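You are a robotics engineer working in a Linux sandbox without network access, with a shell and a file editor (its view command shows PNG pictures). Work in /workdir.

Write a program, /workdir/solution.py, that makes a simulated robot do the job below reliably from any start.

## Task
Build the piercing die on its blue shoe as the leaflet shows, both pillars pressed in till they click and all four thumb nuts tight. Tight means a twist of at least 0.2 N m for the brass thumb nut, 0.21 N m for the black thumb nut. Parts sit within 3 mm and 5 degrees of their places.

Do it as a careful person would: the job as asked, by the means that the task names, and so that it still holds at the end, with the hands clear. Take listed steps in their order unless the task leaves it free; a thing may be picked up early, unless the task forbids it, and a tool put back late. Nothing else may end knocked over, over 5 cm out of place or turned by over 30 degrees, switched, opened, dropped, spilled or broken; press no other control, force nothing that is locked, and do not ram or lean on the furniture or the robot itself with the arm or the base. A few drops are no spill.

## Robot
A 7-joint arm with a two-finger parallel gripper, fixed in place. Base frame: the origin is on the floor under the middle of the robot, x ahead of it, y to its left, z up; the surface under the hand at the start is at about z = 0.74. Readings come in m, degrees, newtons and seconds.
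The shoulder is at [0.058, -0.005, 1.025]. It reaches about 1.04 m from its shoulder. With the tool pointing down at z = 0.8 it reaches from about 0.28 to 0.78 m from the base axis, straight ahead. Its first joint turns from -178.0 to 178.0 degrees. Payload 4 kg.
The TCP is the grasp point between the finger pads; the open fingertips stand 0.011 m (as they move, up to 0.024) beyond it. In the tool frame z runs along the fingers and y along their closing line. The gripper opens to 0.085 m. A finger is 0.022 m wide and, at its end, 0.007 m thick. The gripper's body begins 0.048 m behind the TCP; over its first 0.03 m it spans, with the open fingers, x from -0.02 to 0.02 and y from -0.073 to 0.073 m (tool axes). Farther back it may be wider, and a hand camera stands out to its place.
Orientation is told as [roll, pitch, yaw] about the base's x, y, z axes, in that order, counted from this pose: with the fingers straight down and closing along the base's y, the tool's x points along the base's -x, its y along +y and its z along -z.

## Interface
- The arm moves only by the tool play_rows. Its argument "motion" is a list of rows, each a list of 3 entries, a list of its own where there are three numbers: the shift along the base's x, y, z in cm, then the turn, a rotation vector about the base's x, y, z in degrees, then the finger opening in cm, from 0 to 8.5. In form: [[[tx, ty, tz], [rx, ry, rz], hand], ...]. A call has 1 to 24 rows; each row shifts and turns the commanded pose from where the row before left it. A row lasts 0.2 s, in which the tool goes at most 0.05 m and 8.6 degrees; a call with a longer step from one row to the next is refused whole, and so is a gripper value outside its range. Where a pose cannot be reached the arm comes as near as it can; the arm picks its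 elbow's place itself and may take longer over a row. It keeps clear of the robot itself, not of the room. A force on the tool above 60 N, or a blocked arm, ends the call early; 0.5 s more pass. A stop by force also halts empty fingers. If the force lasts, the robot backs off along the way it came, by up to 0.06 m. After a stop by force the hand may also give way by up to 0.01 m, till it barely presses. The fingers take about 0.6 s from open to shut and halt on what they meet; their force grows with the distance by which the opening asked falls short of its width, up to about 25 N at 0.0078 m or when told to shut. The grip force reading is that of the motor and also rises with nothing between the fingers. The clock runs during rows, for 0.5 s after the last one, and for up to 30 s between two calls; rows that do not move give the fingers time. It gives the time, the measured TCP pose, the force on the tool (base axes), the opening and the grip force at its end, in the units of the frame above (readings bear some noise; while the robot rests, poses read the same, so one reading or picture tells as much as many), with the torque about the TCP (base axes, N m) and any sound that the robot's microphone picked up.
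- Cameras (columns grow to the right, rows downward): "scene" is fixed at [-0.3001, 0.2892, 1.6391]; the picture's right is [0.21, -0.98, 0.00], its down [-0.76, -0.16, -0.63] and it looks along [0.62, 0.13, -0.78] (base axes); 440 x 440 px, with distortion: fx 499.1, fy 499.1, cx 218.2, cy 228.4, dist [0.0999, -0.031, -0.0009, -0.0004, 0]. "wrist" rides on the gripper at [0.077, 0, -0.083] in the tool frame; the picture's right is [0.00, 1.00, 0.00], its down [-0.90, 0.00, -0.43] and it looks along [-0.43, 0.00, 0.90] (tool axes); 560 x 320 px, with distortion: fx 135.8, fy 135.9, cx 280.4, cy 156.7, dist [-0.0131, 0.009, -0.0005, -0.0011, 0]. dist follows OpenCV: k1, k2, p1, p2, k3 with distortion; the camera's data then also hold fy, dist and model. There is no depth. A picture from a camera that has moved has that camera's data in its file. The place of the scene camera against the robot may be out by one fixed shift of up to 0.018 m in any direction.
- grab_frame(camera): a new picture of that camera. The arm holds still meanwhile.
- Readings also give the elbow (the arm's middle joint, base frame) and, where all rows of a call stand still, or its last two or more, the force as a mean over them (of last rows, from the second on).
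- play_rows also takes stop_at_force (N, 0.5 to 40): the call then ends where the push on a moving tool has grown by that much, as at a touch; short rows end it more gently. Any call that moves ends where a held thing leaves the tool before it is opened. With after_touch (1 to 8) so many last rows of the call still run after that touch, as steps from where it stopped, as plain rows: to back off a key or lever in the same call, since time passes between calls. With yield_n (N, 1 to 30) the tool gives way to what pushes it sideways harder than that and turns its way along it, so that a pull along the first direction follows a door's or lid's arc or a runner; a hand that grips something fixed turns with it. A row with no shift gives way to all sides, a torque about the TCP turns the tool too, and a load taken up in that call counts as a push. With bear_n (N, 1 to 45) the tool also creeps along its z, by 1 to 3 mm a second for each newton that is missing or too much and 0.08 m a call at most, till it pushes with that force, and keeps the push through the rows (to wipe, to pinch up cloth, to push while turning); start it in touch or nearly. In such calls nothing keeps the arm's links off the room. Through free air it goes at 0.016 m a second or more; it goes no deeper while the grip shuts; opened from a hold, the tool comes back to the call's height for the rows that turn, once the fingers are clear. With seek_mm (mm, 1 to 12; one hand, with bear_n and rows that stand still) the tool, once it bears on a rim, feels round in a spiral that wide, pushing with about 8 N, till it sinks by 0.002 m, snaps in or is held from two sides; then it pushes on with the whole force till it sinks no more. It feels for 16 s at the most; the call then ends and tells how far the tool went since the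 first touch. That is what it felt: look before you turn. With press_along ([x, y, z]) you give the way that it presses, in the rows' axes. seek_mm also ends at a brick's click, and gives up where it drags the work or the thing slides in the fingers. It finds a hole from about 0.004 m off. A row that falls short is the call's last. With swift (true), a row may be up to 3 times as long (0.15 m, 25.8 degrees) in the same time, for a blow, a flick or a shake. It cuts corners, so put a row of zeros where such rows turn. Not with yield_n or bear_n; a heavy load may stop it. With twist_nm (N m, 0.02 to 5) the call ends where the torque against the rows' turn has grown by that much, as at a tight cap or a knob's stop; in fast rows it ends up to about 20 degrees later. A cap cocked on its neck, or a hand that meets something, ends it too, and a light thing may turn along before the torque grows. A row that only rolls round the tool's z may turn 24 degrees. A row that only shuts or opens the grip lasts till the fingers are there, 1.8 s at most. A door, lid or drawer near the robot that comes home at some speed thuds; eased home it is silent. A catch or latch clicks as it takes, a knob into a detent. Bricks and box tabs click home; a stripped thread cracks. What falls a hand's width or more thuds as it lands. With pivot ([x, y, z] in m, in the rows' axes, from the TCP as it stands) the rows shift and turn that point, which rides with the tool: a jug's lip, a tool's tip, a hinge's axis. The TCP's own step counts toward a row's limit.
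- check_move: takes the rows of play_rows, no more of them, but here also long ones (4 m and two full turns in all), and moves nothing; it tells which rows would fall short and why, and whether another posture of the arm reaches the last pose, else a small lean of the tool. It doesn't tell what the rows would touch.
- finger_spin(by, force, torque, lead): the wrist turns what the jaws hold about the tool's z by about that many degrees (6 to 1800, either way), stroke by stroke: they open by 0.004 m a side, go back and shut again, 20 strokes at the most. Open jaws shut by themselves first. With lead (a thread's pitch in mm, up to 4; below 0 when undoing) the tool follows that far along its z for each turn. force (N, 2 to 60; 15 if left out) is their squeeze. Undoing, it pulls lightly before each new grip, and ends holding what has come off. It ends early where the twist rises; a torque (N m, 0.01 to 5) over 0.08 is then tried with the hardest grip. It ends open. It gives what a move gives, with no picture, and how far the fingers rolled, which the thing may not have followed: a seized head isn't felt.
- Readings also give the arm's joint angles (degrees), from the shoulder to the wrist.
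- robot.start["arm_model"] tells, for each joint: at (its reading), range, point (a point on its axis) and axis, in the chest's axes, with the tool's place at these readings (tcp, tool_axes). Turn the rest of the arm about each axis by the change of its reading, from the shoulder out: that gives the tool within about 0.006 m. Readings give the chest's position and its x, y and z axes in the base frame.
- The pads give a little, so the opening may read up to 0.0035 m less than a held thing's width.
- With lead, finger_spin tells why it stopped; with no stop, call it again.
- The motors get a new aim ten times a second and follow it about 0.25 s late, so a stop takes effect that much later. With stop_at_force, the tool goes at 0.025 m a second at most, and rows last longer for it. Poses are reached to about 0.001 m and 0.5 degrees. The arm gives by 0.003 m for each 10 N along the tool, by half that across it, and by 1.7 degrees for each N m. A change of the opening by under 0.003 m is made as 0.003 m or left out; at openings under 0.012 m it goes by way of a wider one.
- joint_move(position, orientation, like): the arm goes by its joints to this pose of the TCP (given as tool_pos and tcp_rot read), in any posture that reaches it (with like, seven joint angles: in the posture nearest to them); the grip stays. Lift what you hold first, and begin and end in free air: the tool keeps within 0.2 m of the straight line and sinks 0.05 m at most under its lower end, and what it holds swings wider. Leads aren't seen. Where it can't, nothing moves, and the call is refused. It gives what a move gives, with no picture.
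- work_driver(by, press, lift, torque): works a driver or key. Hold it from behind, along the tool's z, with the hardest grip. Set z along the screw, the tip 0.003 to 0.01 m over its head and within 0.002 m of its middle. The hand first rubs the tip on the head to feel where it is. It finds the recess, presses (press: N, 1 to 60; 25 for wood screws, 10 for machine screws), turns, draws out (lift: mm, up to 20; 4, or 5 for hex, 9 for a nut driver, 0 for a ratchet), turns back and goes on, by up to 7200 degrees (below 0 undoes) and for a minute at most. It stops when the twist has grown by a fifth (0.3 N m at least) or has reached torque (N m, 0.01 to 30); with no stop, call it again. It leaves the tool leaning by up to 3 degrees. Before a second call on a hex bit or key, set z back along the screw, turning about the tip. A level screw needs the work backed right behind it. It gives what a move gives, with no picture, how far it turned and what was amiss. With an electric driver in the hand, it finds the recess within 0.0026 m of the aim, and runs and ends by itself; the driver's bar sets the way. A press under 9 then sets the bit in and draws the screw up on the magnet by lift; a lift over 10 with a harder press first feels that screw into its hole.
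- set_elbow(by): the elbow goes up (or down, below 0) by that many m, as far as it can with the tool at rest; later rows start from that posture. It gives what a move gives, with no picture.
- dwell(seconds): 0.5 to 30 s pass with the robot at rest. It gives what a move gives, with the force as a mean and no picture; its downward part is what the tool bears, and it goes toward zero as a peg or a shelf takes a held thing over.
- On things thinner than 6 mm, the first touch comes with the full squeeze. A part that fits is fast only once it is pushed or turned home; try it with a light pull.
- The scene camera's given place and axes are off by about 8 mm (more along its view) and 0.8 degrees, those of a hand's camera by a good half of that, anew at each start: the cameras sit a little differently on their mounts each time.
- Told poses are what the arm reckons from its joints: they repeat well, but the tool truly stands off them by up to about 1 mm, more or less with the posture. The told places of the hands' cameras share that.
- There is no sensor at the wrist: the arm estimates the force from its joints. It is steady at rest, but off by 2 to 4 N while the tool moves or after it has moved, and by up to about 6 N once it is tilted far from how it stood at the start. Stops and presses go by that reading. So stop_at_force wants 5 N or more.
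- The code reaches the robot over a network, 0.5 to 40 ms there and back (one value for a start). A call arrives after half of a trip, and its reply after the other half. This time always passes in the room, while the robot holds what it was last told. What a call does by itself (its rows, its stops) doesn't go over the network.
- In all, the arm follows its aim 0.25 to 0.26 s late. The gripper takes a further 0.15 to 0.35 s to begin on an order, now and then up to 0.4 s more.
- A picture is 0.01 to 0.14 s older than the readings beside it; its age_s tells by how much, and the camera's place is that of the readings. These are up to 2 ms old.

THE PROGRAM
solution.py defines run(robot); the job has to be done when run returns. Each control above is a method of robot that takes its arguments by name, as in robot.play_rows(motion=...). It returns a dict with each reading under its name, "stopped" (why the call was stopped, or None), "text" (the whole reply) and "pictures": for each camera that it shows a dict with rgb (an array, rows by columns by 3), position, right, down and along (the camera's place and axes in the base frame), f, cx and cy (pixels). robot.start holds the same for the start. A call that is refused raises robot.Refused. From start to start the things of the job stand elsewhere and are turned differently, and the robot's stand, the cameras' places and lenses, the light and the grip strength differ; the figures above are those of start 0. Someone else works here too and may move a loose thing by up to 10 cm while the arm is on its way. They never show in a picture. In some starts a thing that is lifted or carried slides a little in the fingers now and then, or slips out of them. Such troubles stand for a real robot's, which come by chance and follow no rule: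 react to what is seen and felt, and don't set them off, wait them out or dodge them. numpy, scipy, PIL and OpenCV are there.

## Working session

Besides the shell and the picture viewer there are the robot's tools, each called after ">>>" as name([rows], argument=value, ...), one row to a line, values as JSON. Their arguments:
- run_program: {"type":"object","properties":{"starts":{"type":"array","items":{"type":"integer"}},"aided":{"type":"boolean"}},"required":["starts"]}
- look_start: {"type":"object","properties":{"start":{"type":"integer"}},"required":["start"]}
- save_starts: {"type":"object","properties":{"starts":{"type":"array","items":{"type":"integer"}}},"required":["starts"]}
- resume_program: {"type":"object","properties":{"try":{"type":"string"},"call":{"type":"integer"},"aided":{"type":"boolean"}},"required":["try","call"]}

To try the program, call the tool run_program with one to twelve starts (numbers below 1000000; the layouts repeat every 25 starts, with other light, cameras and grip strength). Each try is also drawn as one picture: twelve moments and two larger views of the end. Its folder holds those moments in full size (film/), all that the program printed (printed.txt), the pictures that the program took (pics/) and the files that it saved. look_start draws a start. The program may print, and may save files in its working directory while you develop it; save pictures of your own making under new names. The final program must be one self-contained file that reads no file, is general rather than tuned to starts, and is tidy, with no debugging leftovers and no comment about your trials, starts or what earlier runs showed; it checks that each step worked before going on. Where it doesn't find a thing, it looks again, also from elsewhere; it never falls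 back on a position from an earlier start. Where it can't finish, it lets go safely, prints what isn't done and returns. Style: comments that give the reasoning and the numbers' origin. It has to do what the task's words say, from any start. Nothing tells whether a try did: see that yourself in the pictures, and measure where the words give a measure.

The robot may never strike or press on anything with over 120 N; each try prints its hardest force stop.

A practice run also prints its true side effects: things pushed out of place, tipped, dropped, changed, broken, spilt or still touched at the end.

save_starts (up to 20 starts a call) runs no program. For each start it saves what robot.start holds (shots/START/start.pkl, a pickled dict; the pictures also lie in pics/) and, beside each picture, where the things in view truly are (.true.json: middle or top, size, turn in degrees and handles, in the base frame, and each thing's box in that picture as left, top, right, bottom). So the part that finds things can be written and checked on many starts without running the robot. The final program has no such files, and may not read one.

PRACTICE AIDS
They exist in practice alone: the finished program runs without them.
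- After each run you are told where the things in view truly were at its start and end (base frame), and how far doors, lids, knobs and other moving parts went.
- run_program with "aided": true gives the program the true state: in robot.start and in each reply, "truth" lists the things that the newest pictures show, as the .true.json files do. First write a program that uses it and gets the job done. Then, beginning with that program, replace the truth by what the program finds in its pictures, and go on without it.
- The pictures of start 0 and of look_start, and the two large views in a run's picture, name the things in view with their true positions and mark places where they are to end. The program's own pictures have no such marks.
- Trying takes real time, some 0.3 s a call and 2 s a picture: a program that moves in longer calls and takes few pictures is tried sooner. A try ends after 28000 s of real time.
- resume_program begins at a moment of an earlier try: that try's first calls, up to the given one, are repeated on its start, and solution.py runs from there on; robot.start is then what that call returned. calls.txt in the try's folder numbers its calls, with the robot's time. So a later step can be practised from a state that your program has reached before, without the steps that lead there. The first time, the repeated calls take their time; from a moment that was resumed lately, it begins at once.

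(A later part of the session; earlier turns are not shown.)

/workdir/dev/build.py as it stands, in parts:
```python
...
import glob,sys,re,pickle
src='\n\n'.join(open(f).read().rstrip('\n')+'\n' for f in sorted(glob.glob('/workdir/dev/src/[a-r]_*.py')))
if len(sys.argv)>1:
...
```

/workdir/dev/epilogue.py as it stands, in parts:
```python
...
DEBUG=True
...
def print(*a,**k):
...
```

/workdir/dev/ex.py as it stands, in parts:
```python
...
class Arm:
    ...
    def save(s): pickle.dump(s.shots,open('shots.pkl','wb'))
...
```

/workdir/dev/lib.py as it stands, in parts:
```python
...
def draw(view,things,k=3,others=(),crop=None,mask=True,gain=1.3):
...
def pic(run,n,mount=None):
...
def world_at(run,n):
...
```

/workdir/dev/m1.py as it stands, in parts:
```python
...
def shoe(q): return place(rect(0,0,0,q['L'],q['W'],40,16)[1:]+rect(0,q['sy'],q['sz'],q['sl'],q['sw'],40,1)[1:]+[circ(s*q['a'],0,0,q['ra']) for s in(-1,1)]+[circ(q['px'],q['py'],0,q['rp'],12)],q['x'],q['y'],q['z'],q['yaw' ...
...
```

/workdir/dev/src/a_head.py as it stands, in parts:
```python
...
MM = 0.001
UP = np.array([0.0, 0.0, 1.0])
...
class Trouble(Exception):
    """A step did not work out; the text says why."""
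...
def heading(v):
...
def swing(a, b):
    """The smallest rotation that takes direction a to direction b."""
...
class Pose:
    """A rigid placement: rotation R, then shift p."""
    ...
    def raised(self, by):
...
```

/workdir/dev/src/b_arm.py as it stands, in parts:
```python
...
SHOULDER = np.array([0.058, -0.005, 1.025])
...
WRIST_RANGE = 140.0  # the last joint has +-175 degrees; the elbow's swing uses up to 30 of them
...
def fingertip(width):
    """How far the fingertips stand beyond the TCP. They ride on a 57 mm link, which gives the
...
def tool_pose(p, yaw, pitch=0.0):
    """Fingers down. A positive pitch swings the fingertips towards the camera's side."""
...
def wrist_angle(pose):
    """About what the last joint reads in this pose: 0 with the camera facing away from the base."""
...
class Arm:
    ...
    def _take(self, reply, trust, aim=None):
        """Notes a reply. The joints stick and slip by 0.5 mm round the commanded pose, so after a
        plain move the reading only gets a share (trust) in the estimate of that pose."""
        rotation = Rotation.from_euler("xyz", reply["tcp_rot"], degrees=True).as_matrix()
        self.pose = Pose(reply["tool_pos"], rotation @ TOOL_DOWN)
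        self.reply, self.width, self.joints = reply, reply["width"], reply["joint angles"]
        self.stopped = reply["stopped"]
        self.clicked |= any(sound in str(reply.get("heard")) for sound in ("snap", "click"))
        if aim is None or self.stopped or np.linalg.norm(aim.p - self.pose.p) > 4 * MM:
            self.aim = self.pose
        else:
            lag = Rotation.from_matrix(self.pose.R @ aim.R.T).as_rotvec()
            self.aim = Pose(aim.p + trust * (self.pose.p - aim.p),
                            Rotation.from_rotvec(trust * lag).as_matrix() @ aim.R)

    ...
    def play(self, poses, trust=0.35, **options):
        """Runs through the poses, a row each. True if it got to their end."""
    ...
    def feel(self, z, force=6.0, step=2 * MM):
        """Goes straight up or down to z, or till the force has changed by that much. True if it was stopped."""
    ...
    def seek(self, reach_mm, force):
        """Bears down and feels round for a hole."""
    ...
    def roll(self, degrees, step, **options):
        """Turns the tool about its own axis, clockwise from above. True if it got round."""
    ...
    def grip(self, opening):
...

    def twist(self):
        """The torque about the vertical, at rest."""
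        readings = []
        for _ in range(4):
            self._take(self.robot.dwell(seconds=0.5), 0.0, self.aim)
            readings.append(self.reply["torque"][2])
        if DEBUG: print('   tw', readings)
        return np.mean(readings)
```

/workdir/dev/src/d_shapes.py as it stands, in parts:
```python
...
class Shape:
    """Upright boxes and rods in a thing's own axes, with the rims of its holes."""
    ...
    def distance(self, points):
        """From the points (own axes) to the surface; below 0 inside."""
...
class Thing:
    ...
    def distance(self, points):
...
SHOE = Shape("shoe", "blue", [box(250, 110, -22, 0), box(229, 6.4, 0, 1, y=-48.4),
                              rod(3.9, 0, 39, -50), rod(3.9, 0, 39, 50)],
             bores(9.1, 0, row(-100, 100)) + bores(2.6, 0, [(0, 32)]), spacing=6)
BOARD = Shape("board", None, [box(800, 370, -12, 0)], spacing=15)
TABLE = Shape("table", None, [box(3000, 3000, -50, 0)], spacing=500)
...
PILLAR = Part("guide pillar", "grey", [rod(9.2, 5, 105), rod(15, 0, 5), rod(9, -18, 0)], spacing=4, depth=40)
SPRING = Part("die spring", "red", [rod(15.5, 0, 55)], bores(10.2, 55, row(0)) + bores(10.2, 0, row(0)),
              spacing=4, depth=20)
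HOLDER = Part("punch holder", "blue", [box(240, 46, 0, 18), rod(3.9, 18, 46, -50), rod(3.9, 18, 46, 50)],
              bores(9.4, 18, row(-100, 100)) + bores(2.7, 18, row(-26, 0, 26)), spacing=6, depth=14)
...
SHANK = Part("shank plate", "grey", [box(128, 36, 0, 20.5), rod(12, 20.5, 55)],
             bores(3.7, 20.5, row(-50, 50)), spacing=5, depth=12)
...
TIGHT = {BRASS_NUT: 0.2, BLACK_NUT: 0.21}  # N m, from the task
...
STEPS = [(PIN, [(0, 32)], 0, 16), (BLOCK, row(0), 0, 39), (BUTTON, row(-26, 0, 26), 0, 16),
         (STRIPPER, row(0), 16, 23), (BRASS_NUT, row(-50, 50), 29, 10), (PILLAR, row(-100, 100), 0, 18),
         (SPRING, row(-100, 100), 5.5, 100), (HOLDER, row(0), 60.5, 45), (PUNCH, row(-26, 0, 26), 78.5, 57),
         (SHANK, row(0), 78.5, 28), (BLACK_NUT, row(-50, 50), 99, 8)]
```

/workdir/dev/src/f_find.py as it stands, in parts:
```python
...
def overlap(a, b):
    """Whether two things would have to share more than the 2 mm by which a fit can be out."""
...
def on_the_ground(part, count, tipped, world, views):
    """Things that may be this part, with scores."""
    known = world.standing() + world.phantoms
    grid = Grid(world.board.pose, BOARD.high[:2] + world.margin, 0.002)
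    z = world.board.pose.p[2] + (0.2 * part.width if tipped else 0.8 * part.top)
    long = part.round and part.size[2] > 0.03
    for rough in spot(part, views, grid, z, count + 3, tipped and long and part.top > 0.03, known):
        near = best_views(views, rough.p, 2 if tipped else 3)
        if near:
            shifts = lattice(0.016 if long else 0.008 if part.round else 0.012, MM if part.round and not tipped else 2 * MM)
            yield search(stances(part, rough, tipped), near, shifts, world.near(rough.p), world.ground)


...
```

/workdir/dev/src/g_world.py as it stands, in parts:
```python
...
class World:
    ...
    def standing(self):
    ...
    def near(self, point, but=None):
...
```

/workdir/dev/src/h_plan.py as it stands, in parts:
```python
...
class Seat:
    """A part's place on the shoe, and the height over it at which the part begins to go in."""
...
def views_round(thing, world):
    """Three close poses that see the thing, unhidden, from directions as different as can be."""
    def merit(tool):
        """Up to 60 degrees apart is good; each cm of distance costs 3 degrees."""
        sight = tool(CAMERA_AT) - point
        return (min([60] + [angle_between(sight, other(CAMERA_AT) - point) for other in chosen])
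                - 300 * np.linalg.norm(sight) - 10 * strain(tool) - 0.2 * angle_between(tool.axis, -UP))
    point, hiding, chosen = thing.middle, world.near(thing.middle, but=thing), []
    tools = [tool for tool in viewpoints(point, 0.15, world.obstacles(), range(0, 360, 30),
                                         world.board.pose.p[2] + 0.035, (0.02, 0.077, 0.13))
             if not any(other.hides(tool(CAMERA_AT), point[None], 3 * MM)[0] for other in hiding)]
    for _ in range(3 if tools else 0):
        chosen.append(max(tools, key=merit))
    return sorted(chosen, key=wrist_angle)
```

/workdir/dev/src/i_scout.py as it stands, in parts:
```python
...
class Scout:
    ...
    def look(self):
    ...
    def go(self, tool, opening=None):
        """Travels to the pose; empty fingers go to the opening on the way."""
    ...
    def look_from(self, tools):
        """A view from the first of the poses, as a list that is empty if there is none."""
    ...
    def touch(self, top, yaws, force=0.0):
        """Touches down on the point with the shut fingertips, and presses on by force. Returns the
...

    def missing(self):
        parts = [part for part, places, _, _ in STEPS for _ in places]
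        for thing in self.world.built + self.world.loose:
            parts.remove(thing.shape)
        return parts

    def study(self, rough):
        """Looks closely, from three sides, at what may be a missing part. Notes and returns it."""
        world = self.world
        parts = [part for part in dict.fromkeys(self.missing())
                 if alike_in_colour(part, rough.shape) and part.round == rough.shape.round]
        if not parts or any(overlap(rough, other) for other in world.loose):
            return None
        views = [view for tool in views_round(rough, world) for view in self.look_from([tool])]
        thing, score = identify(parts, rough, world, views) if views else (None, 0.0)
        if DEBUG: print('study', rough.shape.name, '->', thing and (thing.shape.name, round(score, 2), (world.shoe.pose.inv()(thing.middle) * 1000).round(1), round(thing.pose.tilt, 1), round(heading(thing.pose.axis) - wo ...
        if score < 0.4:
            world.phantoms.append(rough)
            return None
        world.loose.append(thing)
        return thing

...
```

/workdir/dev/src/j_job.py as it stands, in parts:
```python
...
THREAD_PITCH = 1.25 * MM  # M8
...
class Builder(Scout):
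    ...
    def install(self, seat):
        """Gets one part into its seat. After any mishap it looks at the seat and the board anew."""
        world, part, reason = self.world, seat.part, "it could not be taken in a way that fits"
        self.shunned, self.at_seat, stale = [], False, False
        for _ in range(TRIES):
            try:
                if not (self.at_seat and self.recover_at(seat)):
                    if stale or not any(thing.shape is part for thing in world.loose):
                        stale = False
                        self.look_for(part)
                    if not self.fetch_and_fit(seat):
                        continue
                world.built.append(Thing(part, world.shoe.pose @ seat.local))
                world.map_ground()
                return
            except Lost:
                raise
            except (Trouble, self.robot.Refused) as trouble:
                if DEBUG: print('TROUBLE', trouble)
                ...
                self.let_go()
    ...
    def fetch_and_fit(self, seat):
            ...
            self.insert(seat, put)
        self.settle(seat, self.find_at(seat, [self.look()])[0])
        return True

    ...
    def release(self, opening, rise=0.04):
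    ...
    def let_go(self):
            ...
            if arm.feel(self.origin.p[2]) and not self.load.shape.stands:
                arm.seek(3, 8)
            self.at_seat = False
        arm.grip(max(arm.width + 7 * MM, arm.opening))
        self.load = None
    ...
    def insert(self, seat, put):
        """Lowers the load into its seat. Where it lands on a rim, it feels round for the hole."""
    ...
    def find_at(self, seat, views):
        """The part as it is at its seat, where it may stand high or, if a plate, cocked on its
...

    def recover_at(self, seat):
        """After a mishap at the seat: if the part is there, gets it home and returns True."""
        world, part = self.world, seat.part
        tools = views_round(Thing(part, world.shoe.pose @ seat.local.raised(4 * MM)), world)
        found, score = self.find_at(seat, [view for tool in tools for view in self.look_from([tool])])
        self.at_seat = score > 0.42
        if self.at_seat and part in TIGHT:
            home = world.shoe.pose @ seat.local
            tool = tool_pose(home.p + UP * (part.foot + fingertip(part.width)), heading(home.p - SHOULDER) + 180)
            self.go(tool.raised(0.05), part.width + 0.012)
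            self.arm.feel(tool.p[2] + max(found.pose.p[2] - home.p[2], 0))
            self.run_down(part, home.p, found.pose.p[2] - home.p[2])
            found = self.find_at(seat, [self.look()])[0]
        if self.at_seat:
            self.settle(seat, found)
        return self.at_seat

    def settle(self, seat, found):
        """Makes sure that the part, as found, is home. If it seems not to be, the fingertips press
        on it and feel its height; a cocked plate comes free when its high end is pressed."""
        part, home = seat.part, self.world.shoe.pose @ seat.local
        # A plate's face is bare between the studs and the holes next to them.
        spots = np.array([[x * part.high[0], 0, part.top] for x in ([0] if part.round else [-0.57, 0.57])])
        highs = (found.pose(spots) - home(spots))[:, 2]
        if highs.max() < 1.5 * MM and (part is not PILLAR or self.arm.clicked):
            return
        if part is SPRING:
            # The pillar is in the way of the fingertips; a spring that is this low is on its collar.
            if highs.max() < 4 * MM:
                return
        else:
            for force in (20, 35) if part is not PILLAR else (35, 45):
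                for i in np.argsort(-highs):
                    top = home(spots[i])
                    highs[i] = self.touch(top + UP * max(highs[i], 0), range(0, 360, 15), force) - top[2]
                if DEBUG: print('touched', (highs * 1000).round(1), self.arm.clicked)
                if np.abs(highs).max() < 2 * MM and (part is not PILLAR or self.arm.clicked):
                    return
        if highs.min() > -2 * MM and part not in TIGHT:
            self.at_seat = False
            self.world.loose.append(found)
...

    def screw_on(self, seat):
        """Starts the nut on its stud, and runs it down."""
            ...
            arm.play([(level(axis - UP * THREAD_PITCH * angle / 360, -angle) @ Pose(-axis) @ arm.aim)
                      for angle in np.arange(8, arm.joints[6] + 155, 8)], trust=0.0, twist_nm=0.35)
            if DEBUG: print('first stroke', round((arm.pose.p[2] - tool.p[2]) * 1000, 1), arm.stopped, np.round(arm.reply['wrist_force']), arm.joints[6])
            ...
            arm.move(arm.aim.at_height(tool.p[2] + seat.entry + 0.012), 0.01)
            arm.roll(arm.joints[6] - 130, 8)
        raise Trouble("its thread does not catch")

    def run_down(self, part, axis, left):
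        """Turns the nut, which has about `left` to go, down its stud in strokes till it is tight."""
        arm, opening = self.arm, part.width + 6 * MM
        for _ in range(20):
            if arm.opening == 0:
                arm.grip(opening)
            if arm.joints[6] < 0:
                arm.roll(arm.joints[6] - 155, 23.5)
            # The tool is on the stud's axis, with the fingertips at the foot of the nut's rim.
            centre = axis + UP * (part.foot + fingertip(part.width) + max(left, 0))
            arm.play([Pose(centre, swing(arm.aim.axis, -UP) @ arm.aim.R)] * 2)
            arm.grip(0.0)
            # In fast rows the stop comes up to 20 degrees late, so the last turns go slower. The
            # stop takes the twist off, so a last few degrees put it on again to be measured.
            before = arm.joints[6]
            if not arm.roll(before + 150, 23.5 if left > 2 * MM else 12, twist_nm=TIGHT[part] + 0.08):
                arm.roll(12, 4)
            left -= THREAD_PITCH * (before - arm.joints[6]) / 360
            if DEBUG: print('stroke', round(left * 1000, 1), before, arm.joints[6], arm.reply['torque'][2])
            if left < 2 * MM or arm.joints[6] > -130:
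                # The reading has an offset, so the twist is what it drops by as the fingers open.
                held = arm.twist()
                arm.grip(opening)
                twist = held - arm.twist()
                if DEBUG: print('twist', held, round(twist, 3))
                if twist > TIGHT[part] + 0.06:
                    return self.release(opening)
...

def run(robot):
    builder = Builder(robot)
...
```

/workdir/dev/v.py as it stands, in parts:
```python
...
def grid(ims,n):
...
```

```bash
cd /workdir/dev; cat > ed.py <<'E'
def sub(path, old, new, count=1):
    path='/workdir/dev/src/'+path
    s=open(path).read(); assert s.count(old)>=1, (path, old); open(path,'w').write(s.replace(old,new) if count==0 else s.replace(old,new,count))
def between(path, a, b, new):
    path='/workdir/dev/src/'+path
    s=open(path).read(); i=s.index(a); j=s.index(b,i) if b else len(s); open(path,'w').write(s[:i]+new+s[j:])
E
python3 - <<'E'
import sys; sys.path.insert(0,'/workdir/dev')
from ed import *
between('j_job.py','    def run_down(','def run(robot)','''    def run_down(self, part, axis, left):
        """Turns the nut, which has about `left` to go, down its stud in strokes till it is tight.
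        The twist reading wanders by 0.1 N m, so it asks for more than the task does, and only
        believes it when three strokes in a row, each from a new grip, are stopped by it."""
        arm, opening, stops = self.arm, part.width + 6 * MM, 0
        for _ in range(24):
            arm.grip(opening)
            if wrist_angle(arm.aim) < -60:
                arm.roll(wrist_angle(arm.aim) - WRIST_RANGE, 23.5)
            # The tool is on the stud's axis, with the fingertips at the foot of the nut's rim.
            centre = axis + UP * (part.foot + fingertip(part.width) + max(left, 0))
            arm.play([Pose(centre, swing(arm.aim.axis, -UP) @ arm.aim.R)] * 2)
            arm.grip(0.0)
            # In fast rows the stop comes up to 20 degrees late, so the last turns go slower.
            before = wrist_angle(arm.aim)
            free = arm.roll(before + WRIST_RANGE, 8 if stops else 23.5 if left > 1.5 * MM else 14, twist_nm=TIGHT[part] + 0.07)
            turned = before - wrist_angle(arm.aim)
            left -= THREAD_PITCH * turned / 360
            stops = 0 if free else stops + 1 if turned < 45 else 1
            if DEBUG: print('stroke', round(left * 1000, 1), round(before), round(turned), stops, arm.reply['torque'][2], np.round(arm.reply['wrist_force']), np.round(arm.joints), arm.width, arm.reply['grip_force'])
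            if stops == 3:
                return self.release(opening)
        raise Trouble("it does not get tight")


''')
between('b_arm.py','\n    def twist(self):',None,'')
sub('j_job.py','np.arange(8, arm.joints[6] + 155, 8)','np.arange(8, wrist_angle(arm.aim) + WRIST_RANGE, 8)')
sub('j_job.py','arm.roll(arm.joints[6] - 130, 8)','arm.roll(wrist_angle(arm.aim) - WRIST_RANGE, 8)')
sub('b_arm.py','self.reply, self.width, self.joints = reply, reply["width"], reply["joint angles"]\n        self.stopped = reply["stopped"]','self.width, self.stopped = reply["width"], reply["stopped"]\n        if DEBUG: self.reply, self.joints = reply, reply["joint angles"]')
sub('h_plan.py','''    point, hiding, chosen = thing.middle, world.near(thing.middle, but=thing), []
''','''    point, chosen = thing.middle, []
    hiding = [other for other in world.near(point, but=thing) if other.distance(point) > 4 * MM]
''')
between('i_scout.py','    def missing(self):','    def study','''    def missing(self):
        known = [thing.shape for thing in self.world.built + self.world.loose]
        return [part for part, places, _, _ in STEPS for _ in places[known.count(part):]]

''')
sub('d_shapes.py','''BOARD = Shape(''','''STRIPE = Shape("stripe", "brass", SHOE.solids[1:2], spacing=50)
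BOARD = Shape(''')
sub('f_find.py','known = world.standing() + world.phantoms','known = world.standing() + world.phantoms + [Thing(STRIPE, world.shoe.pose)]')
# recovery
between('j_job.py','    def recover_at(','    def screw_on','''    def recover_at(self, seat):
        """After a mishap at the seat: True if the part is there and could be got home. If it is
        there but will not go home, it counts as loose again."""
        world, part, home = self.world, seat.part, self.world.shoe.pose @ seat.local
        tools = views_round(Thing(part, home), world)
        found, score = self.find_at(seat, [view for tool in tools for view in self.look_from([tool])])
        if score < 0.42:
            return False
        world.loose = [thing for thing in world.loose if not overlap(thing, found)]
        if part in TIGHT:
            left = max(found.pose.p[2] - home.p[2], 0)
            tool = tool_pose(home.p + UP * (left + part.foot + fingertip(part.width)), heading(home.p - SHOULDER) + 180)
            self.go(tool.raised(0.04), part.width + 0.012)
            self.arm.feel(tool.p[2])
            self.run_down(part, home.p, left)
            found, _ = self.find_at(seat, [self.look()])
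        if self.settle(seat, found):
            return True
        world.loose.append(found)
        return False

    def settle(self, seat, found):
        """Whether the part, as found, is home. If it seems not to be, the fingertips press on it
        and feel its height; a cocked plate comes free when its high end is pressed."""
        part, home = seat.part, self.world.shoe.pose @ seat.local
        # A plate's face is bare between the studs and the holes next to them.
        spots = np.array([[x * part.high[0], 0, part.top] for x in ([0] if part.round else [-0.57, 0.57])])
        highs = (found.pose(spots) - home(spots))[:, 2]
        if part is SPRING:
            return highs.max() < 4 * MM  # the pillar is in the fingertips' way
        for force in (35, 45) if part is PILLAR else (20, 35):
            if np.abs(highs).max() < 1.5 * MM and (part is not PILLAR or self.arm.clicked):
                return True
            for i in np.argsort(-highs):
                top = home(spots[i])
                highs[i] = self.touch(top + UP * max(highs[i], 0), range(0, 360, 15), force) - top[2]
            if DEBUG: print('touched', (highs * 1000).round(1), self.arm.clicked)
        return np.abs(highs).max() < 2 * MM and (part is not PILLAR or self.arm.clicked)

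''')
sub('j_job.py','''        self.settle(seat, self.find_at(seat, [self.look()])[0])
        return True''','''        if not self.settle(seat, self.find_at(seat, [self.look()])[0]):
            raise Trouble("it is not home")
        return True''')
sub('j_job.py','''                arm.seek(3, 8)
            self.at_seat = False
''','''                arm.seek(3, 8)
''')
sub('j_job.py','''        self.shunned, self.at_seat, stale = [], False, False
''','''        self.shunned, self.at_seat, self.arm.clicked, stale = [], False, False, False
''')
sub('j_job.py','''        highs = (found.pose(spots) - home(spots))[:, 2]
''','''        highs = np.maximum((found.pose(spots) - home(spots))[:, 2], 0)
''')
E
grep -n "arm.joints\|arm.reply" src/*.py | grep -v DEBUG; python3 build.py dev 99 017_start10 6
```

```text
call 150
1955 lines
```

>>> resume_program(try="017_start10", call=150)

```text
start 10: the program ran to its end; ended at 1339 s after 547 calls; force stops 0; side effects: none; picture: runs/019_start10/film.png
truly, at the start (base frame, m): die spring middle [0.369, -0.242, 0.779], turned 110.0 degrees; die spring middle [0.537, -0.179, 0.779], turned 116.0 degrees; die block middle [0.423, 0.288, 0.76], turned 96.0 degrees; stripper plate middle [0.342, 0.448, 0.758], turned -7.0 degrees; punch holder middle [0.355, 0.07, 0.775], turned -90.0 degrees; shank plate middle [0.329, -0.14, 0.779], turned 85.0 degrees; stop pin middle [0.595, 0.27, 0.785], turned -90.0 degrees; die button middle [0.468, -0.105, 0.76], turned 103.0 degrees; piercing punch middle [0.525, 0.41, 0.785], turned -90.0 degrees; die button middle [0.624, 0.135, 0.76], turned 28.0 degrees; piercing punch middle [0.525, 0.35, 0.785], turned -90.0 degrees; die button middle [0.496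, -0.302, 0.76], turned -45.0 degrees; piercing punch middle [0.525, 0.29, 0.785], turned -90.0 degrees; guide pillar middle [0.595, 0.405, 0.825], turned -90.0 degrees; guide pillar middle [0.595, 0.335, 0.825], turned -90.0 degrees; brass thumb nut middle [0.589, -0.104, 0.759], turned -153.0 degrees
truly, at the end (base frame, m): die spring middle [0.515, -0.031, 0.807], turned 140.0 degrees; die spring middle [0.515, 0.171, 0.807], turned 146.0 degrees; die block middle [0.515, 0.07, 0.782], turned 90.0 degrees; stripper plate middle [0.515, 0.071, 0.796], turned 90.0 degrees; punch holder middle [0.515, 0.07, 0.857], turned -90.0 degrees; shank plate middle [0.515, 0.069, 0.88], turned -90.0 degrees; guide pillar middle [0.515, -0.03, 0.818], turned -123.0 degrees; guide pillar middle [0.515, 0.17, 0.818], turned -106.0 degrees; brass thumb nut middle [0.515, 0.12, 0.81], turned 15.0 degrees; brass thumb nut middle [0.515, 0.02, 0.81], turned 101.0 degrees; black thumb nut middle [0.515, 0.02, 0.879], turned 32.0 degrees; black thumb nut middle [0.515, 0.12, 0.879], turned -72.0 degrees; die shoe middle [0.515, 0.07, 0.781], turned -90.0 degrees; die parts board middle [0.465, 0.07, 0.761], turned -90.0 degrees
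19 built
```

```bash
cd /workdir/runs; cut -c1-190 019_start10/log.txt | grep -v -e again -e ' take ' -e slide | head -150
```

```text
254 [150|0|0] == 6 brass thumb nut -50.0
254 [150|0|0] plan brass thumb nut 0.0 0.4 lean 0 0 wrist -4 135
264 [156|1|7] grip 0.0252 [ 0.4  0.  -0.1]
264 [157|2|7] gauge [0.3 0.3 0.1] 0.0 0.65
273 [161|3|15] gauge [ 0.2 -0.5  1.2] 0.4 0.74
273 [161|3|15] aim [ 0.4 -0.1 -0.5] 0.1 0.88 held tilt 0.2
277 [163|3|22] nut down 6.6 [0.2 0.7] [2. 0. 2.] [ 0.0001 -0.0002  0.0303]
287 [165|3|45] first stroke 6.1 None [ 4.  0. -2.] -137.7
288 [166|3|48] pull 6.1 True [ 2.  1. -0.]
301 [172|3|64] stroke 5.2 140 280 0 0.1 [ 2. -3.  2.] [ 54.  54.  71. 101. -55.  68. -92.] 0.0256 41.3
313 [177|3|78] stroke 4.2 140 280 0 0.25 [ 2. -0.  1.] [ 55.  55.  72. 101. -56.  69. -91.] 0.026 41.6
325 [182|3|91] stroke 3.2 140 280 0 0.15 [ 4. -1.  2.] [ 53.  52.  67. 101. -53.  65. -93.] 0.0248 42.2
337 [187|3|104] stroke 2.3 140 280 0 0.28 [ 2. -2.  0.] [ 53.  52.  67. 101. -53.  66. -94.] 0.0252 41.7
349 [192|3|118] stroke 1.3 140 280 0 0.22 [ 2. -2.  2.] [ 53.  52.  67. 101. -53.  65. -93.] 0.0256 41.6
362 [197|3|134] stroke 0.3 140 280 0 0.12 [ 2. -1.  0.] [  30.   37.   22.  100.  -18.   46. -123.] 0.026 42.3
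375 [202|3|150] stroke -0.4 140 195 1 0.18 [ 3. -1.  1.] [ 12.  37.  -3.  99.   2.  45. -57.] 0.0248 41.7
380 [206|3|156] stroke -0.4 -55 12 2 -0.09 [ 1. -1.  1.] [ 15.  36.   0. 100.  -0.  44. -66.] 0.0248 41.5
387 [211|3|161] stroke -0.4 140 1 3 0.17 [-0. -1.  1.] [-24.  64. -77.  98.  65.  75.  87.] 0.0252 41.7
390 [215|4|164] seated 0.67 [-0.7  0.   0. ] 0.0
390 [215|4|164] == 7 brass thumb nut 50.0
390 [215|4|164] plan brass thumb nut 0.0 0.4 lean 0 0 wrist -6 132
404 [222|5|170] grip 0.0256 [-0.6  0.1 -0.2]
404 [223|6|170] gauge [0.5 0.  0.1] 0.2 0.68
412 [227|7|176] gauge [ 0.3 -0.4  1.1] 0.7 0.76
412 [227|7|176] aim [ 0.8 -0.2 -0.3] 0.12 0.97 held tilt 0.5
416 [229|7|180] nut down 6.5 [0.7 0.4] [ 3. -0.  2.] [ 0.0014 -0.0004  0.0301]
424 [231|7|196] first stroke 6.0 None [ 7. -1. -3.] -148.6
425 [232|7|199] pull 6.0 True [ 5. -1. -1.]
438 [238|7|213] stroke 5.0 141 281 0 0.25 [ 4. -2.  0.] [ 42.  51.  68. 104. -53.  65. -92.] 0.0252 41.4
450 [243|7|226] stroke 4.0 140 280 0 0.2 [ 2. -4.  2.] [ 44.  54.  73. 104. -56.  68. -89.] 0.026 41.5
462 [248|7|241] stroke 3.1 140 280 0 0.17 [ 2. -2.  1.] [ 42.  51.  68. 104. -53.  64. -92.] 0.0248 42.0
475 [253|7|255] stroke 2.1 140 280 0 0.19 [ 0. -2.  0.] [ 42.  51.  68. 104. -53.  64. -92.] 0.0252 41.5
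487 [258|7|268] stroke 1.1 140 280 0 0.07 [ 2. -2.  0.] [ 42.  51.  68. 104. -53.  64. -92.] 0.0256 41.8
500 [263|7|285] stroke 0.1 140 280 0 0.26 [4. 0. 1.] [  17.   36.   22.  103.  -18.   44. -123.] 0.026 42.0
514 [268|7|303] stroke -0.6 140 213 1 -0.16 [ 1. -1.  1.] [ -2.  35.  -7. 102.   5.  43. -77.] 0.0248 41.9
522 [273|7|310] stroke -0.6 140 4 2 -0.04 [ 2. -2.  0.] [-38.  67. -82. 101.  68.  79.  81.] 0.0248 41.8
526 [277|7|316] stroke -0.6 137 2 3 -0.24 [ 3. -3.  1.] [-38.  67. -82. 101.  68.  78.  79.] 0.0248 41.5
530 [281|8|320] seated 0.65 [-0.7  0.7 -1. ] 0.0
530 [281|8|320] == 8 guide pillar -100.0
530 [281|8|320] plan guide pillar 0.0 0.0 lean 0 0 wrist -2 -6
541 [287|9|327] grip 0.0189 [-0.  -0.2  0.1]
541 [288|10|328] gauge [ 0.8 -0.2  0.1] 0.2 0.78
547 [291|11|333] gauge [0.2 0.2 0.1] 0.0 0.79
547 [291|11|333] aim [ 0.1  0.4 -0.3] -0.19 0.73 held tilt 0.1
554 [296|11|340] down 1.3 [-0.4 -0.1] [ 0. -1. -0.] stopped in row 6: the force on the tool changed by as much as was asked; the commanded pose now lies on the row's line, as far along as th
554 [297|11|344]    < play_rows snap None
556 [297|11|344] press -0.1 True [-5. -4. 17.]
560 [301|12|347] seated 0.46 [0.7 0.  1. ] 0.0
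560 [301|12|347] == 9 guide pillar 100.0
560 [301|12|347] plan guide pillar 0.0 0.0 lean 0 0 wrist -7 3
570 [307|13|353] grip 0.0189 [ 0.  -0.1 -0.2]
570 [308|14|353] gauge [ 0.8 -0.1  0. ] 0.3 0.84
580 [312|15|361] gauge [-0.2  0.2 -0.3] 0.1 0.88
580 [312|15|361] aim [ 0.5  0.  -0.6] 0.1 0.74 held tilt 0.3
587 [317|15|368] down 1.8 [ 0.2 -0. ] [ 1. -2. -0.] stopped in row 6: the force on the tool changed by as much as was asked; the commanded pose now lies on the row's line, as far along as th
587 [318|15|372]    < play_rows snap None
590 [318|15|372] press 0.4 True [-4. -2. 19.]
594 [322|16|375] seated 0.46 [ 0.7 -0.7 -1. ] 0.0
594 [322|16|375] == 10 die spring -100.0
594 [322|16|375] plan die spring 0.0 0.0 lean 0 0 wrist 5 -6
604 [328|17|381] grip 0.0316 [-0.1  0.1 -0.1]
604 [329|18|381] gauge [ 0.3 -0.1  0.4] 0.6 0.95
612 [333|19|387] gauge [-1.   0.1  0.6] 0.3 0.92
612 [333|19|387] aim [ 0.5 -0.   0.4] -0.14 0.82 held tilt 0.7
622 [338|19|394] down -1.8 [0.3 0.1] [ 2. -1.  2.] None
626 [342|20|396] seated 0.49 [ 0.  -0.7 -1. ] 0.0
626 [342|20|396] == 11 die spring 100.0
626 [342|20|396] plan die spring 0.0 0.0 lean 0 0 wrist 7 3
638 [348|21|403] grip 0.0308 [-0.2 -0.4 -0.3]
638 [349|22|403] gauge [0.5 0.4 0.3] 0.6 0.76
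645 [352|23|409] gauge [-0.8 -0.2  0.6] 0.6 0.86
645 [352|23|409] aim [ 0.4 -0.8 -0.4] -0.2 0.71 held tilt 1.4
655 [357|23|419] down -0.8 [ 0.2 -0.1] [-0. -2.  6.] None
660 [361|24|422] seated 0.47 [-0.7 -0.7 -1. ] 0.0
660 [361|24|422] == 12 punch holder 0.0
660 [361|24|422] plan punch holder 0.0 0.0 lean 0 0 wrist 76 81
671 [367|25|429] grip 0.046 [0.4 0.2 0.5]
671 [368|26|430] gauge [ 0.5 -0.9  0.9] 0.3 0.86
677 [371|27|435] gauge [-0.1  0.1  0.5] 0.5 0.85
677 [371|27|435] aim [-0.   0.8 -0.1] 0.24 1.0 held tilt 0.2
685 [376|27|443] down -1.6 [-0.6 -0.2] [ 0. -1. -2.] None
688 [380|28|446] seated 0.37 [ 0.7 -0.7 -1. ] 0.0
688 [380|28|446] == 13 piercing punch -26.0
688 [380|28|446] plan piercing punch 0.0 0.1 lean 0 0 wrist -2 47
698 [386|29|451] grip 0.0127 [ 0.2 -0.2 -0.2]
698 [387|30|451] gauge [ 0.6 -0.1  0. ] 0.0 0.86
705 [390|31|456] gauge [-0.3 -0.6  0.8] 0.1 0.86
705 [390|31|456] aim [ 1.   0.6 -1.4] -0.08 0.78 held tilt 0.1
714 [395|31|465] down 1.4 [0.  0.6] [ 2. -3.  2.] stopped in row 6: the force on the tool changed by as much as was asked; the commanded pose now lies on the row's line, as far along as the 
717 [399|32|470] seated 0.62 [ 0.7 -0.7  5. ] 0.0
728 [403|32|479] touched [0.5] False
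728 [403|32|479] == 14 piercing punch 0.0
728 [403|32|479] plan piercing punch 0.0 0.1 lean 0 0 wrist 3 51
738 [409|33|484] grip 0.0127 [ 0.2 -0.3 -0.2]
738 [410|34|485] gauge [ 1.  -0.2  0.1] 0.0 0.82
748 [414|35|490] gauge [-0.6 -0.1  0.6] 0.6 0.83
748 [414|35|490] aim [ 1.2  1.  -1. ] -0.05 0.74 held tilt 0.4
756 [419|35|497] down 0.9 [0.2 0.5] [-0. -1.  1.] stopped in row 6: the force on the tool changed by as much as was asked; the commanded pose now lies on the row's line, as far along as the 
760 [423|36|499] seated 0.61 [ 0.7 -0.7  4. ] 0.0
771 [427|36|509] touched [0.5] False
771 [427|36|509] == 15 piercing punch 26.0
771 [427|36|509] plan piercing punch 0.0 0.1 lean 0 0 wrist -7 54
781 [433|37|514] grip 0.0127 [-0.  -0.1 -0.3]
781 [434|38|514] gauge [0.8 0.1 0. ] 0.0 0.91
789 [438|39|520] gauge [-0.5 -0.5  0.9] 0.5 0.69
789 [438|39|520] aim [ 1.   0.9 -1.3] 0.05 0.71 held tilt 0.7
798 [443|39|529] down 0.9 [-0.2  0.5] [-1. -0.  4.] stopped in row 6: the force on the tool changed by as much as was asked; the commanded pose now lies on the row's line, as far along as th
801 [447|40|531] seated 0.61 [0.7 0.  6. ] 0.0
813 [451|40|543] touched [0.3] False
813 [451|40|543] == 16 shank plate 0.0
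813 [451|40|543] plan shank plate 0.0 0.0 lean 0 0 wrist -67 81
824 [457|41|549] grip 0.036 [0.1 0.5 0.7]
824 [458|42|550] gauge [-0.4 -0.   0.3] 0.5 0.56
834 [462|43|556] gauge [-0.5 -0.7  0.5] 0.2 0.7
834 [462|43|556] aim [ 1.1  0.5 -0.4] 0.06 0.62 held tilt 0.4
842 [467|43|566] down -1.3 [0.1 0.4] [3. 0. 2.] None
845 [471|44|569] seated 0.57 [ 0.7 -0.7  8. ] 1.8
869 [479|44|598] touched [-0.9 -0.9] False
869 [479|44|598] == 17 black thumb nut -50.0
869 [479|44|598] plan black thumb nut 0.0 0.4 lean 0 0 wrist -32 120
879 [485|45|604] grip 0.0296 [-0.4  0.3 -0.5]
879 [486|46|605] gauge [0.4 0.1 0.1] 0.0 0.68
889 [490|47|612] gauge [-0.6 -0.1  1.5] 0.8 0.56
889 [490|47|612] aim [ 0.2  0.8 -1.4] 0.27 0.67 held tilt 1.0
892 [492|47|615] nut down 8.4 [-0.   0.5] [ 0. -2.  1.] [ 0.0004 -0.      0.0299]
899 [494|47|631] first stroke 8.8 None [-0. -0.  1.] -143.2
902 [495|47|633] pull 17.5 False [ 0. -0. -1.]
911 [499|48|640] gauge [-0.9 -0.3  1.1] 1.2 0.65
911 [499|48|640] aim [ 0.8  0.7 -1.7] 0.29 0.73 held tilt 2.1
915 [501|48|644] nut down 6.0 [ 0.4 -0.1] [ 2. -1.  2.] [-0.0003 -0.0004  0.0309]
922 [503|48|662] first stroke 5.1 None [ 2. -1. -2.] -138.7
925 [504|48|666] pull 11.4 False [ 1. -4. -7.]
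934 [508|49|685] gauge [0.  0.  2.4] 1.0 0.68
934 [508|49|685] aim [ 1.   0.9 -1.8] 0.26 0.75 held tilt 3.1
940 [510|49|691] nut down 5.2 [0.4 0.3] [ 1. -2.  2.] [-0.0001 -0.0003  0.0333]
948 [512|49|710] first stroke 4.5 None [ 1.  0. -3.] -138.4
950 [513|49|715] pull 10.6 False [ 0. -2. -9.]
959 [516|49|734] TROUBLE its thread does not catch
960 [518|49|737]    < play_rows None stopped in row 5: the held thing left the tool; the commanded pose is now the measured one
981 [527|52|748] seated 0.5 [0. 0. 6.] 0.0
994 [533|52|758] stroke 5.5 0 140 0 0.2 [ 3. -2.  2.] [ 58.  56.  86.  96. -56.  84. -90.] 0.03 41.9
1009 [538|52|777] stroke 4.5 140 280 0 0.1 [ 0. -3.  1.] [ 58.  54.  83.  96. -54.  81. -92.] 0.0296 41.9
1024 [543|52|799] stroke 3.6 140 280 0 0.08 [ 1. -2.  1.] [ 57.  51.  80.  96. -52.  78. -94.] 0.0289 42.5
1037 [548|52|816] stroke 2.6 140 280 0 0.22 [ 2. -3.  1.] [ 58.  53.  83.  96. -54.  80. -92.] 0.0293 41.8
1050 [553|52|833] stroke 1.6 140 280 0 0.16 [ 1. -1.  1.] [ 58.  53.  82.  96. -54.  80. -92.] 0.0296 42.0
1062 [558|52|852] stroke 0.7 140 280 0 0.17 [ 2. -1.  0.] [ 58.  53.  82.  96. -54.  80. -92.] 0.03 41.3
1076 [563|52|871] stroke -0.3 140 280 0 0.21 [ 1. -2.  1.] [  36.   32.   33.   96.  -20.   58. -121.] 0.0293 41.6
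1089 [568|52|889] stroke -1.3 140 280 0 0.19 [ 1. -1.  0.] [  14.   30.   -0.   95.    0.   55. -140.] 0.0289 41.9
1099 [573|52|899] stroke -1.6 140 81 1 0.28 [ 2. -4. -0.] [ -7.  35. -34.  94.  22.  59.  40.] 0.0289 41.7
1103 [577|52|904] stroke -1.6 59 2 2 -0.22 [ 0. -3.  0.] [ -7.  35. -33.  94.  21.  58.  39.] 0.0283 42.1
```

View /workdir/runs/019_start10/film.png

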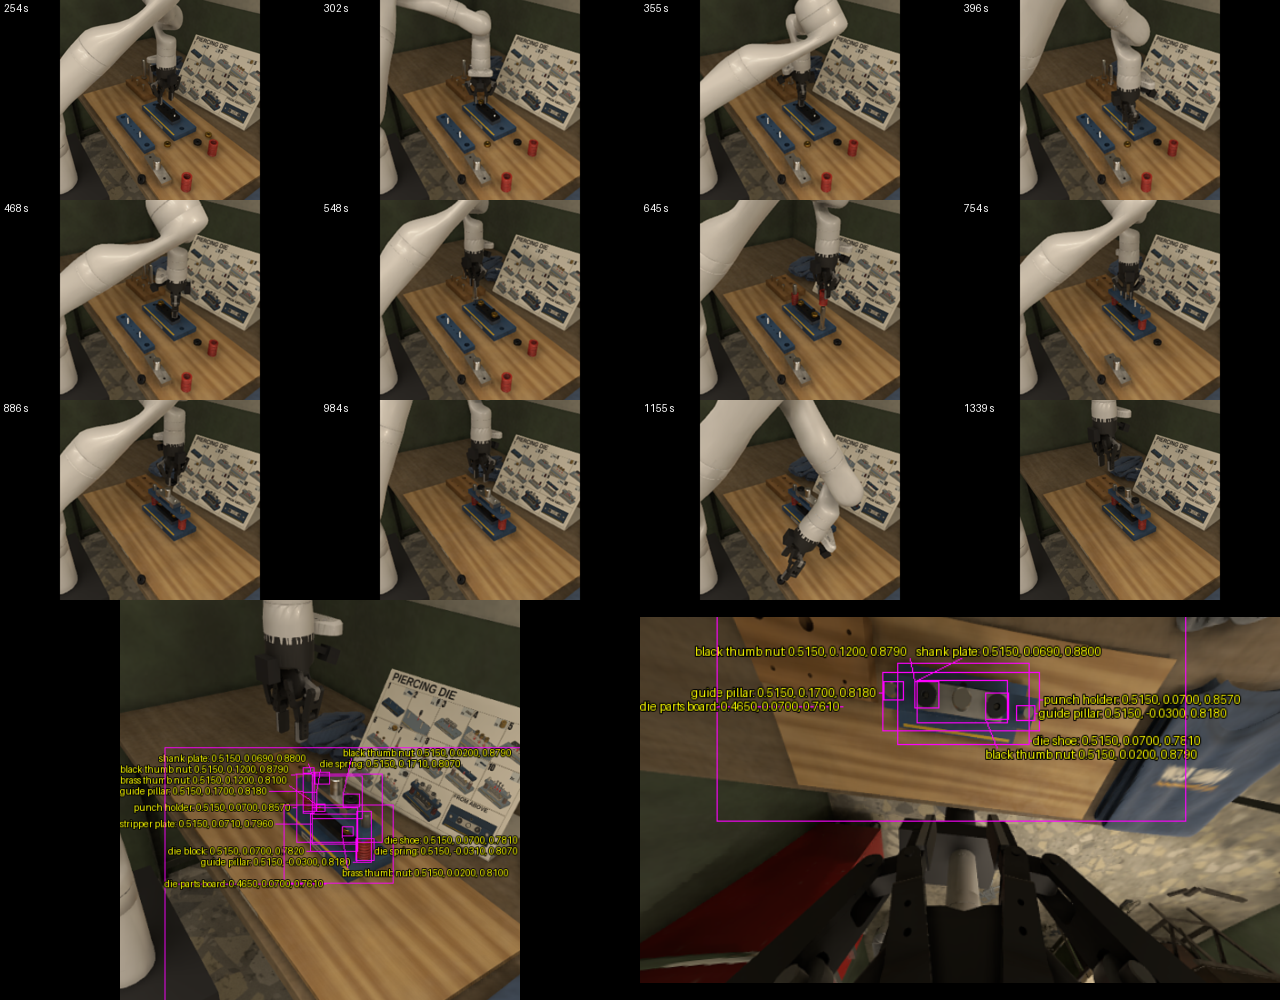

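```bash
cd /workdir/dev; tail -42 ../runs/019_start10/log.txt | cut -c1-170 | grep -v stroke; cat > t14.py <<'E'
from lib import *
import sys
r=sys.argv[1]; ns=[int(x) for x in sys.argv[2].split(',')]; half=int(sys.argv[3])
seats=[Seat(p,pl,h,e) for p,pls,h,e in STEPS for pl in pls]
ims=[]
for n in ns:
    v=pic(r,n); w=world_at(r,n); s=seats[len(w.built)]; t=Thing(s.part,w.shoe.pose@s.local)
    th=[v.held or t]+w.built[-4:]
    im=draw(v,th,4,crop=(t.pose(UP*s.part.top),half),mask=False,others=th+w.built+[w.shoe]).copy(); cv2.putText(im,str(n),(5,20),0,.7,(255,255,0),2); ims.append(im)
save(grid(ims,3))
E
python3 t14.py 019_start10 31,32,40,44,47,48 62
```

```text
1110 [585|53|912] seated 0.56 [ 0.7  0.7 -1. ] 0.0
1110 [585|53|912] == 18 black thumb nut 50.0
1160 [608|64|940] study black thumb nut -> ('black thumb nut', np.float64(0.49), array([ 210.3, -244.2,  -22.3]), np.float64(46.8), -89)
1160 [608|64|942] aside black thumb nut 0.7 0.7 lean 12 40 wrist 40 0 tilt 0
1166 [610|65|944] again black thumb nut 0.42 [0. 0. 0.]
1166 [610|65|944] take [0.9 0.3 0. ] joints [-80.  24. -38. 138.   5.  24.  31.]
1173 [614|65|947] grip 0.0289 [-0.4  0.6  0.4]
1173 [615|66|948] gauge [-0.1  0.4  0.3] 0.0 0.49
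1197 [628|69|963] study black thumb nut -> ('black thumb nut', np.float64(0.54), array([ 299.9, -110.7,  -15. ]), np.float64(0.0), -34)
1197 [628|69|963] plan black thumb nut 0.0 0.4 lean 0 0 wrist -1 132
1200 [630|70|964] again black thumb nut 0.59 [ 1. -1.  0.]
1200 [630|70|964] take [ 0.9 -0.6  0. ] joints [-57.  37. -33. 110.  29.  42. -28.]
1206 [634|70|968] grip 0.0283 [-0.2 -0.1 -0.1]
1206 [635|71|969] gauge [0.8 0.  0.1] 0.1 0.64
1216 [639|72|976] slide 0.45 0.42 [-2. -0.  5.]
1216 [639|72|976] gauge [-0.8  0.   0.7] 1.4 0.48
1216 [639|72|976] aim [-0.   1.  -1.9] 0.39 0.82 held tilt 1.3
1220 [641|72|981] nut down 7.5 [-0.5  0.5] [ 1. -1.  2.] [0.0003 0.     0.0294]
1230 [644|72|1001] pull 8.7 True [-1. -1. -7.]
1330 [693|73|1123] seated 0.47 [-0.7  0.7 -1. ] 0.0
1330 [693|73|1123] The die is built.
1339 [697|73|1127] END
```

View /workdir/tmp/m.png

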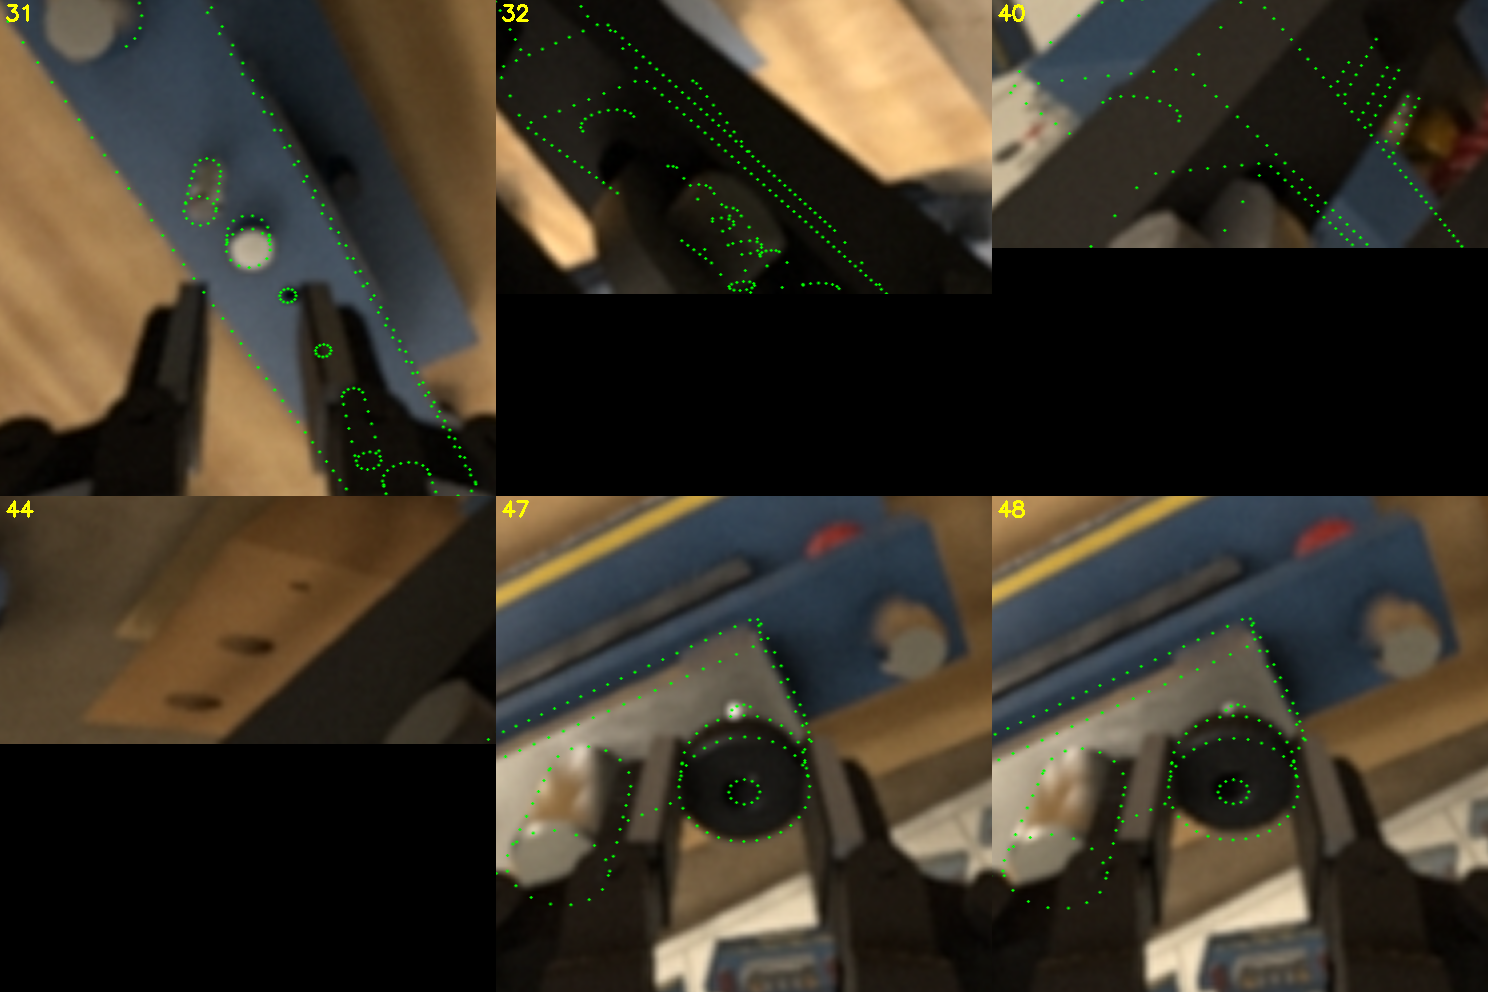

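```bash
cd /workdir/dev; python3 - <<'E'
from lib import *
r='019_start10'
ims=[]
for n in (43,49,50,51,52,72):
    v=pic(r,n); w=world_at(r,51)
    th=[t for t in w.built if t.shape in (SHANK,HOLDER,PILLAR)]
    im=draw(v,th,5,crop=(w.shoe.pose((0,0,.105)),52),mask=False,others=th+[w.shoe],gain=1.6).copy(); cv2.putText(im,str(n),(5,20),0,.7,(255,255,0),2); ims.append(im)
save(grid(ims,3))
E
```

```text
(no output)
```

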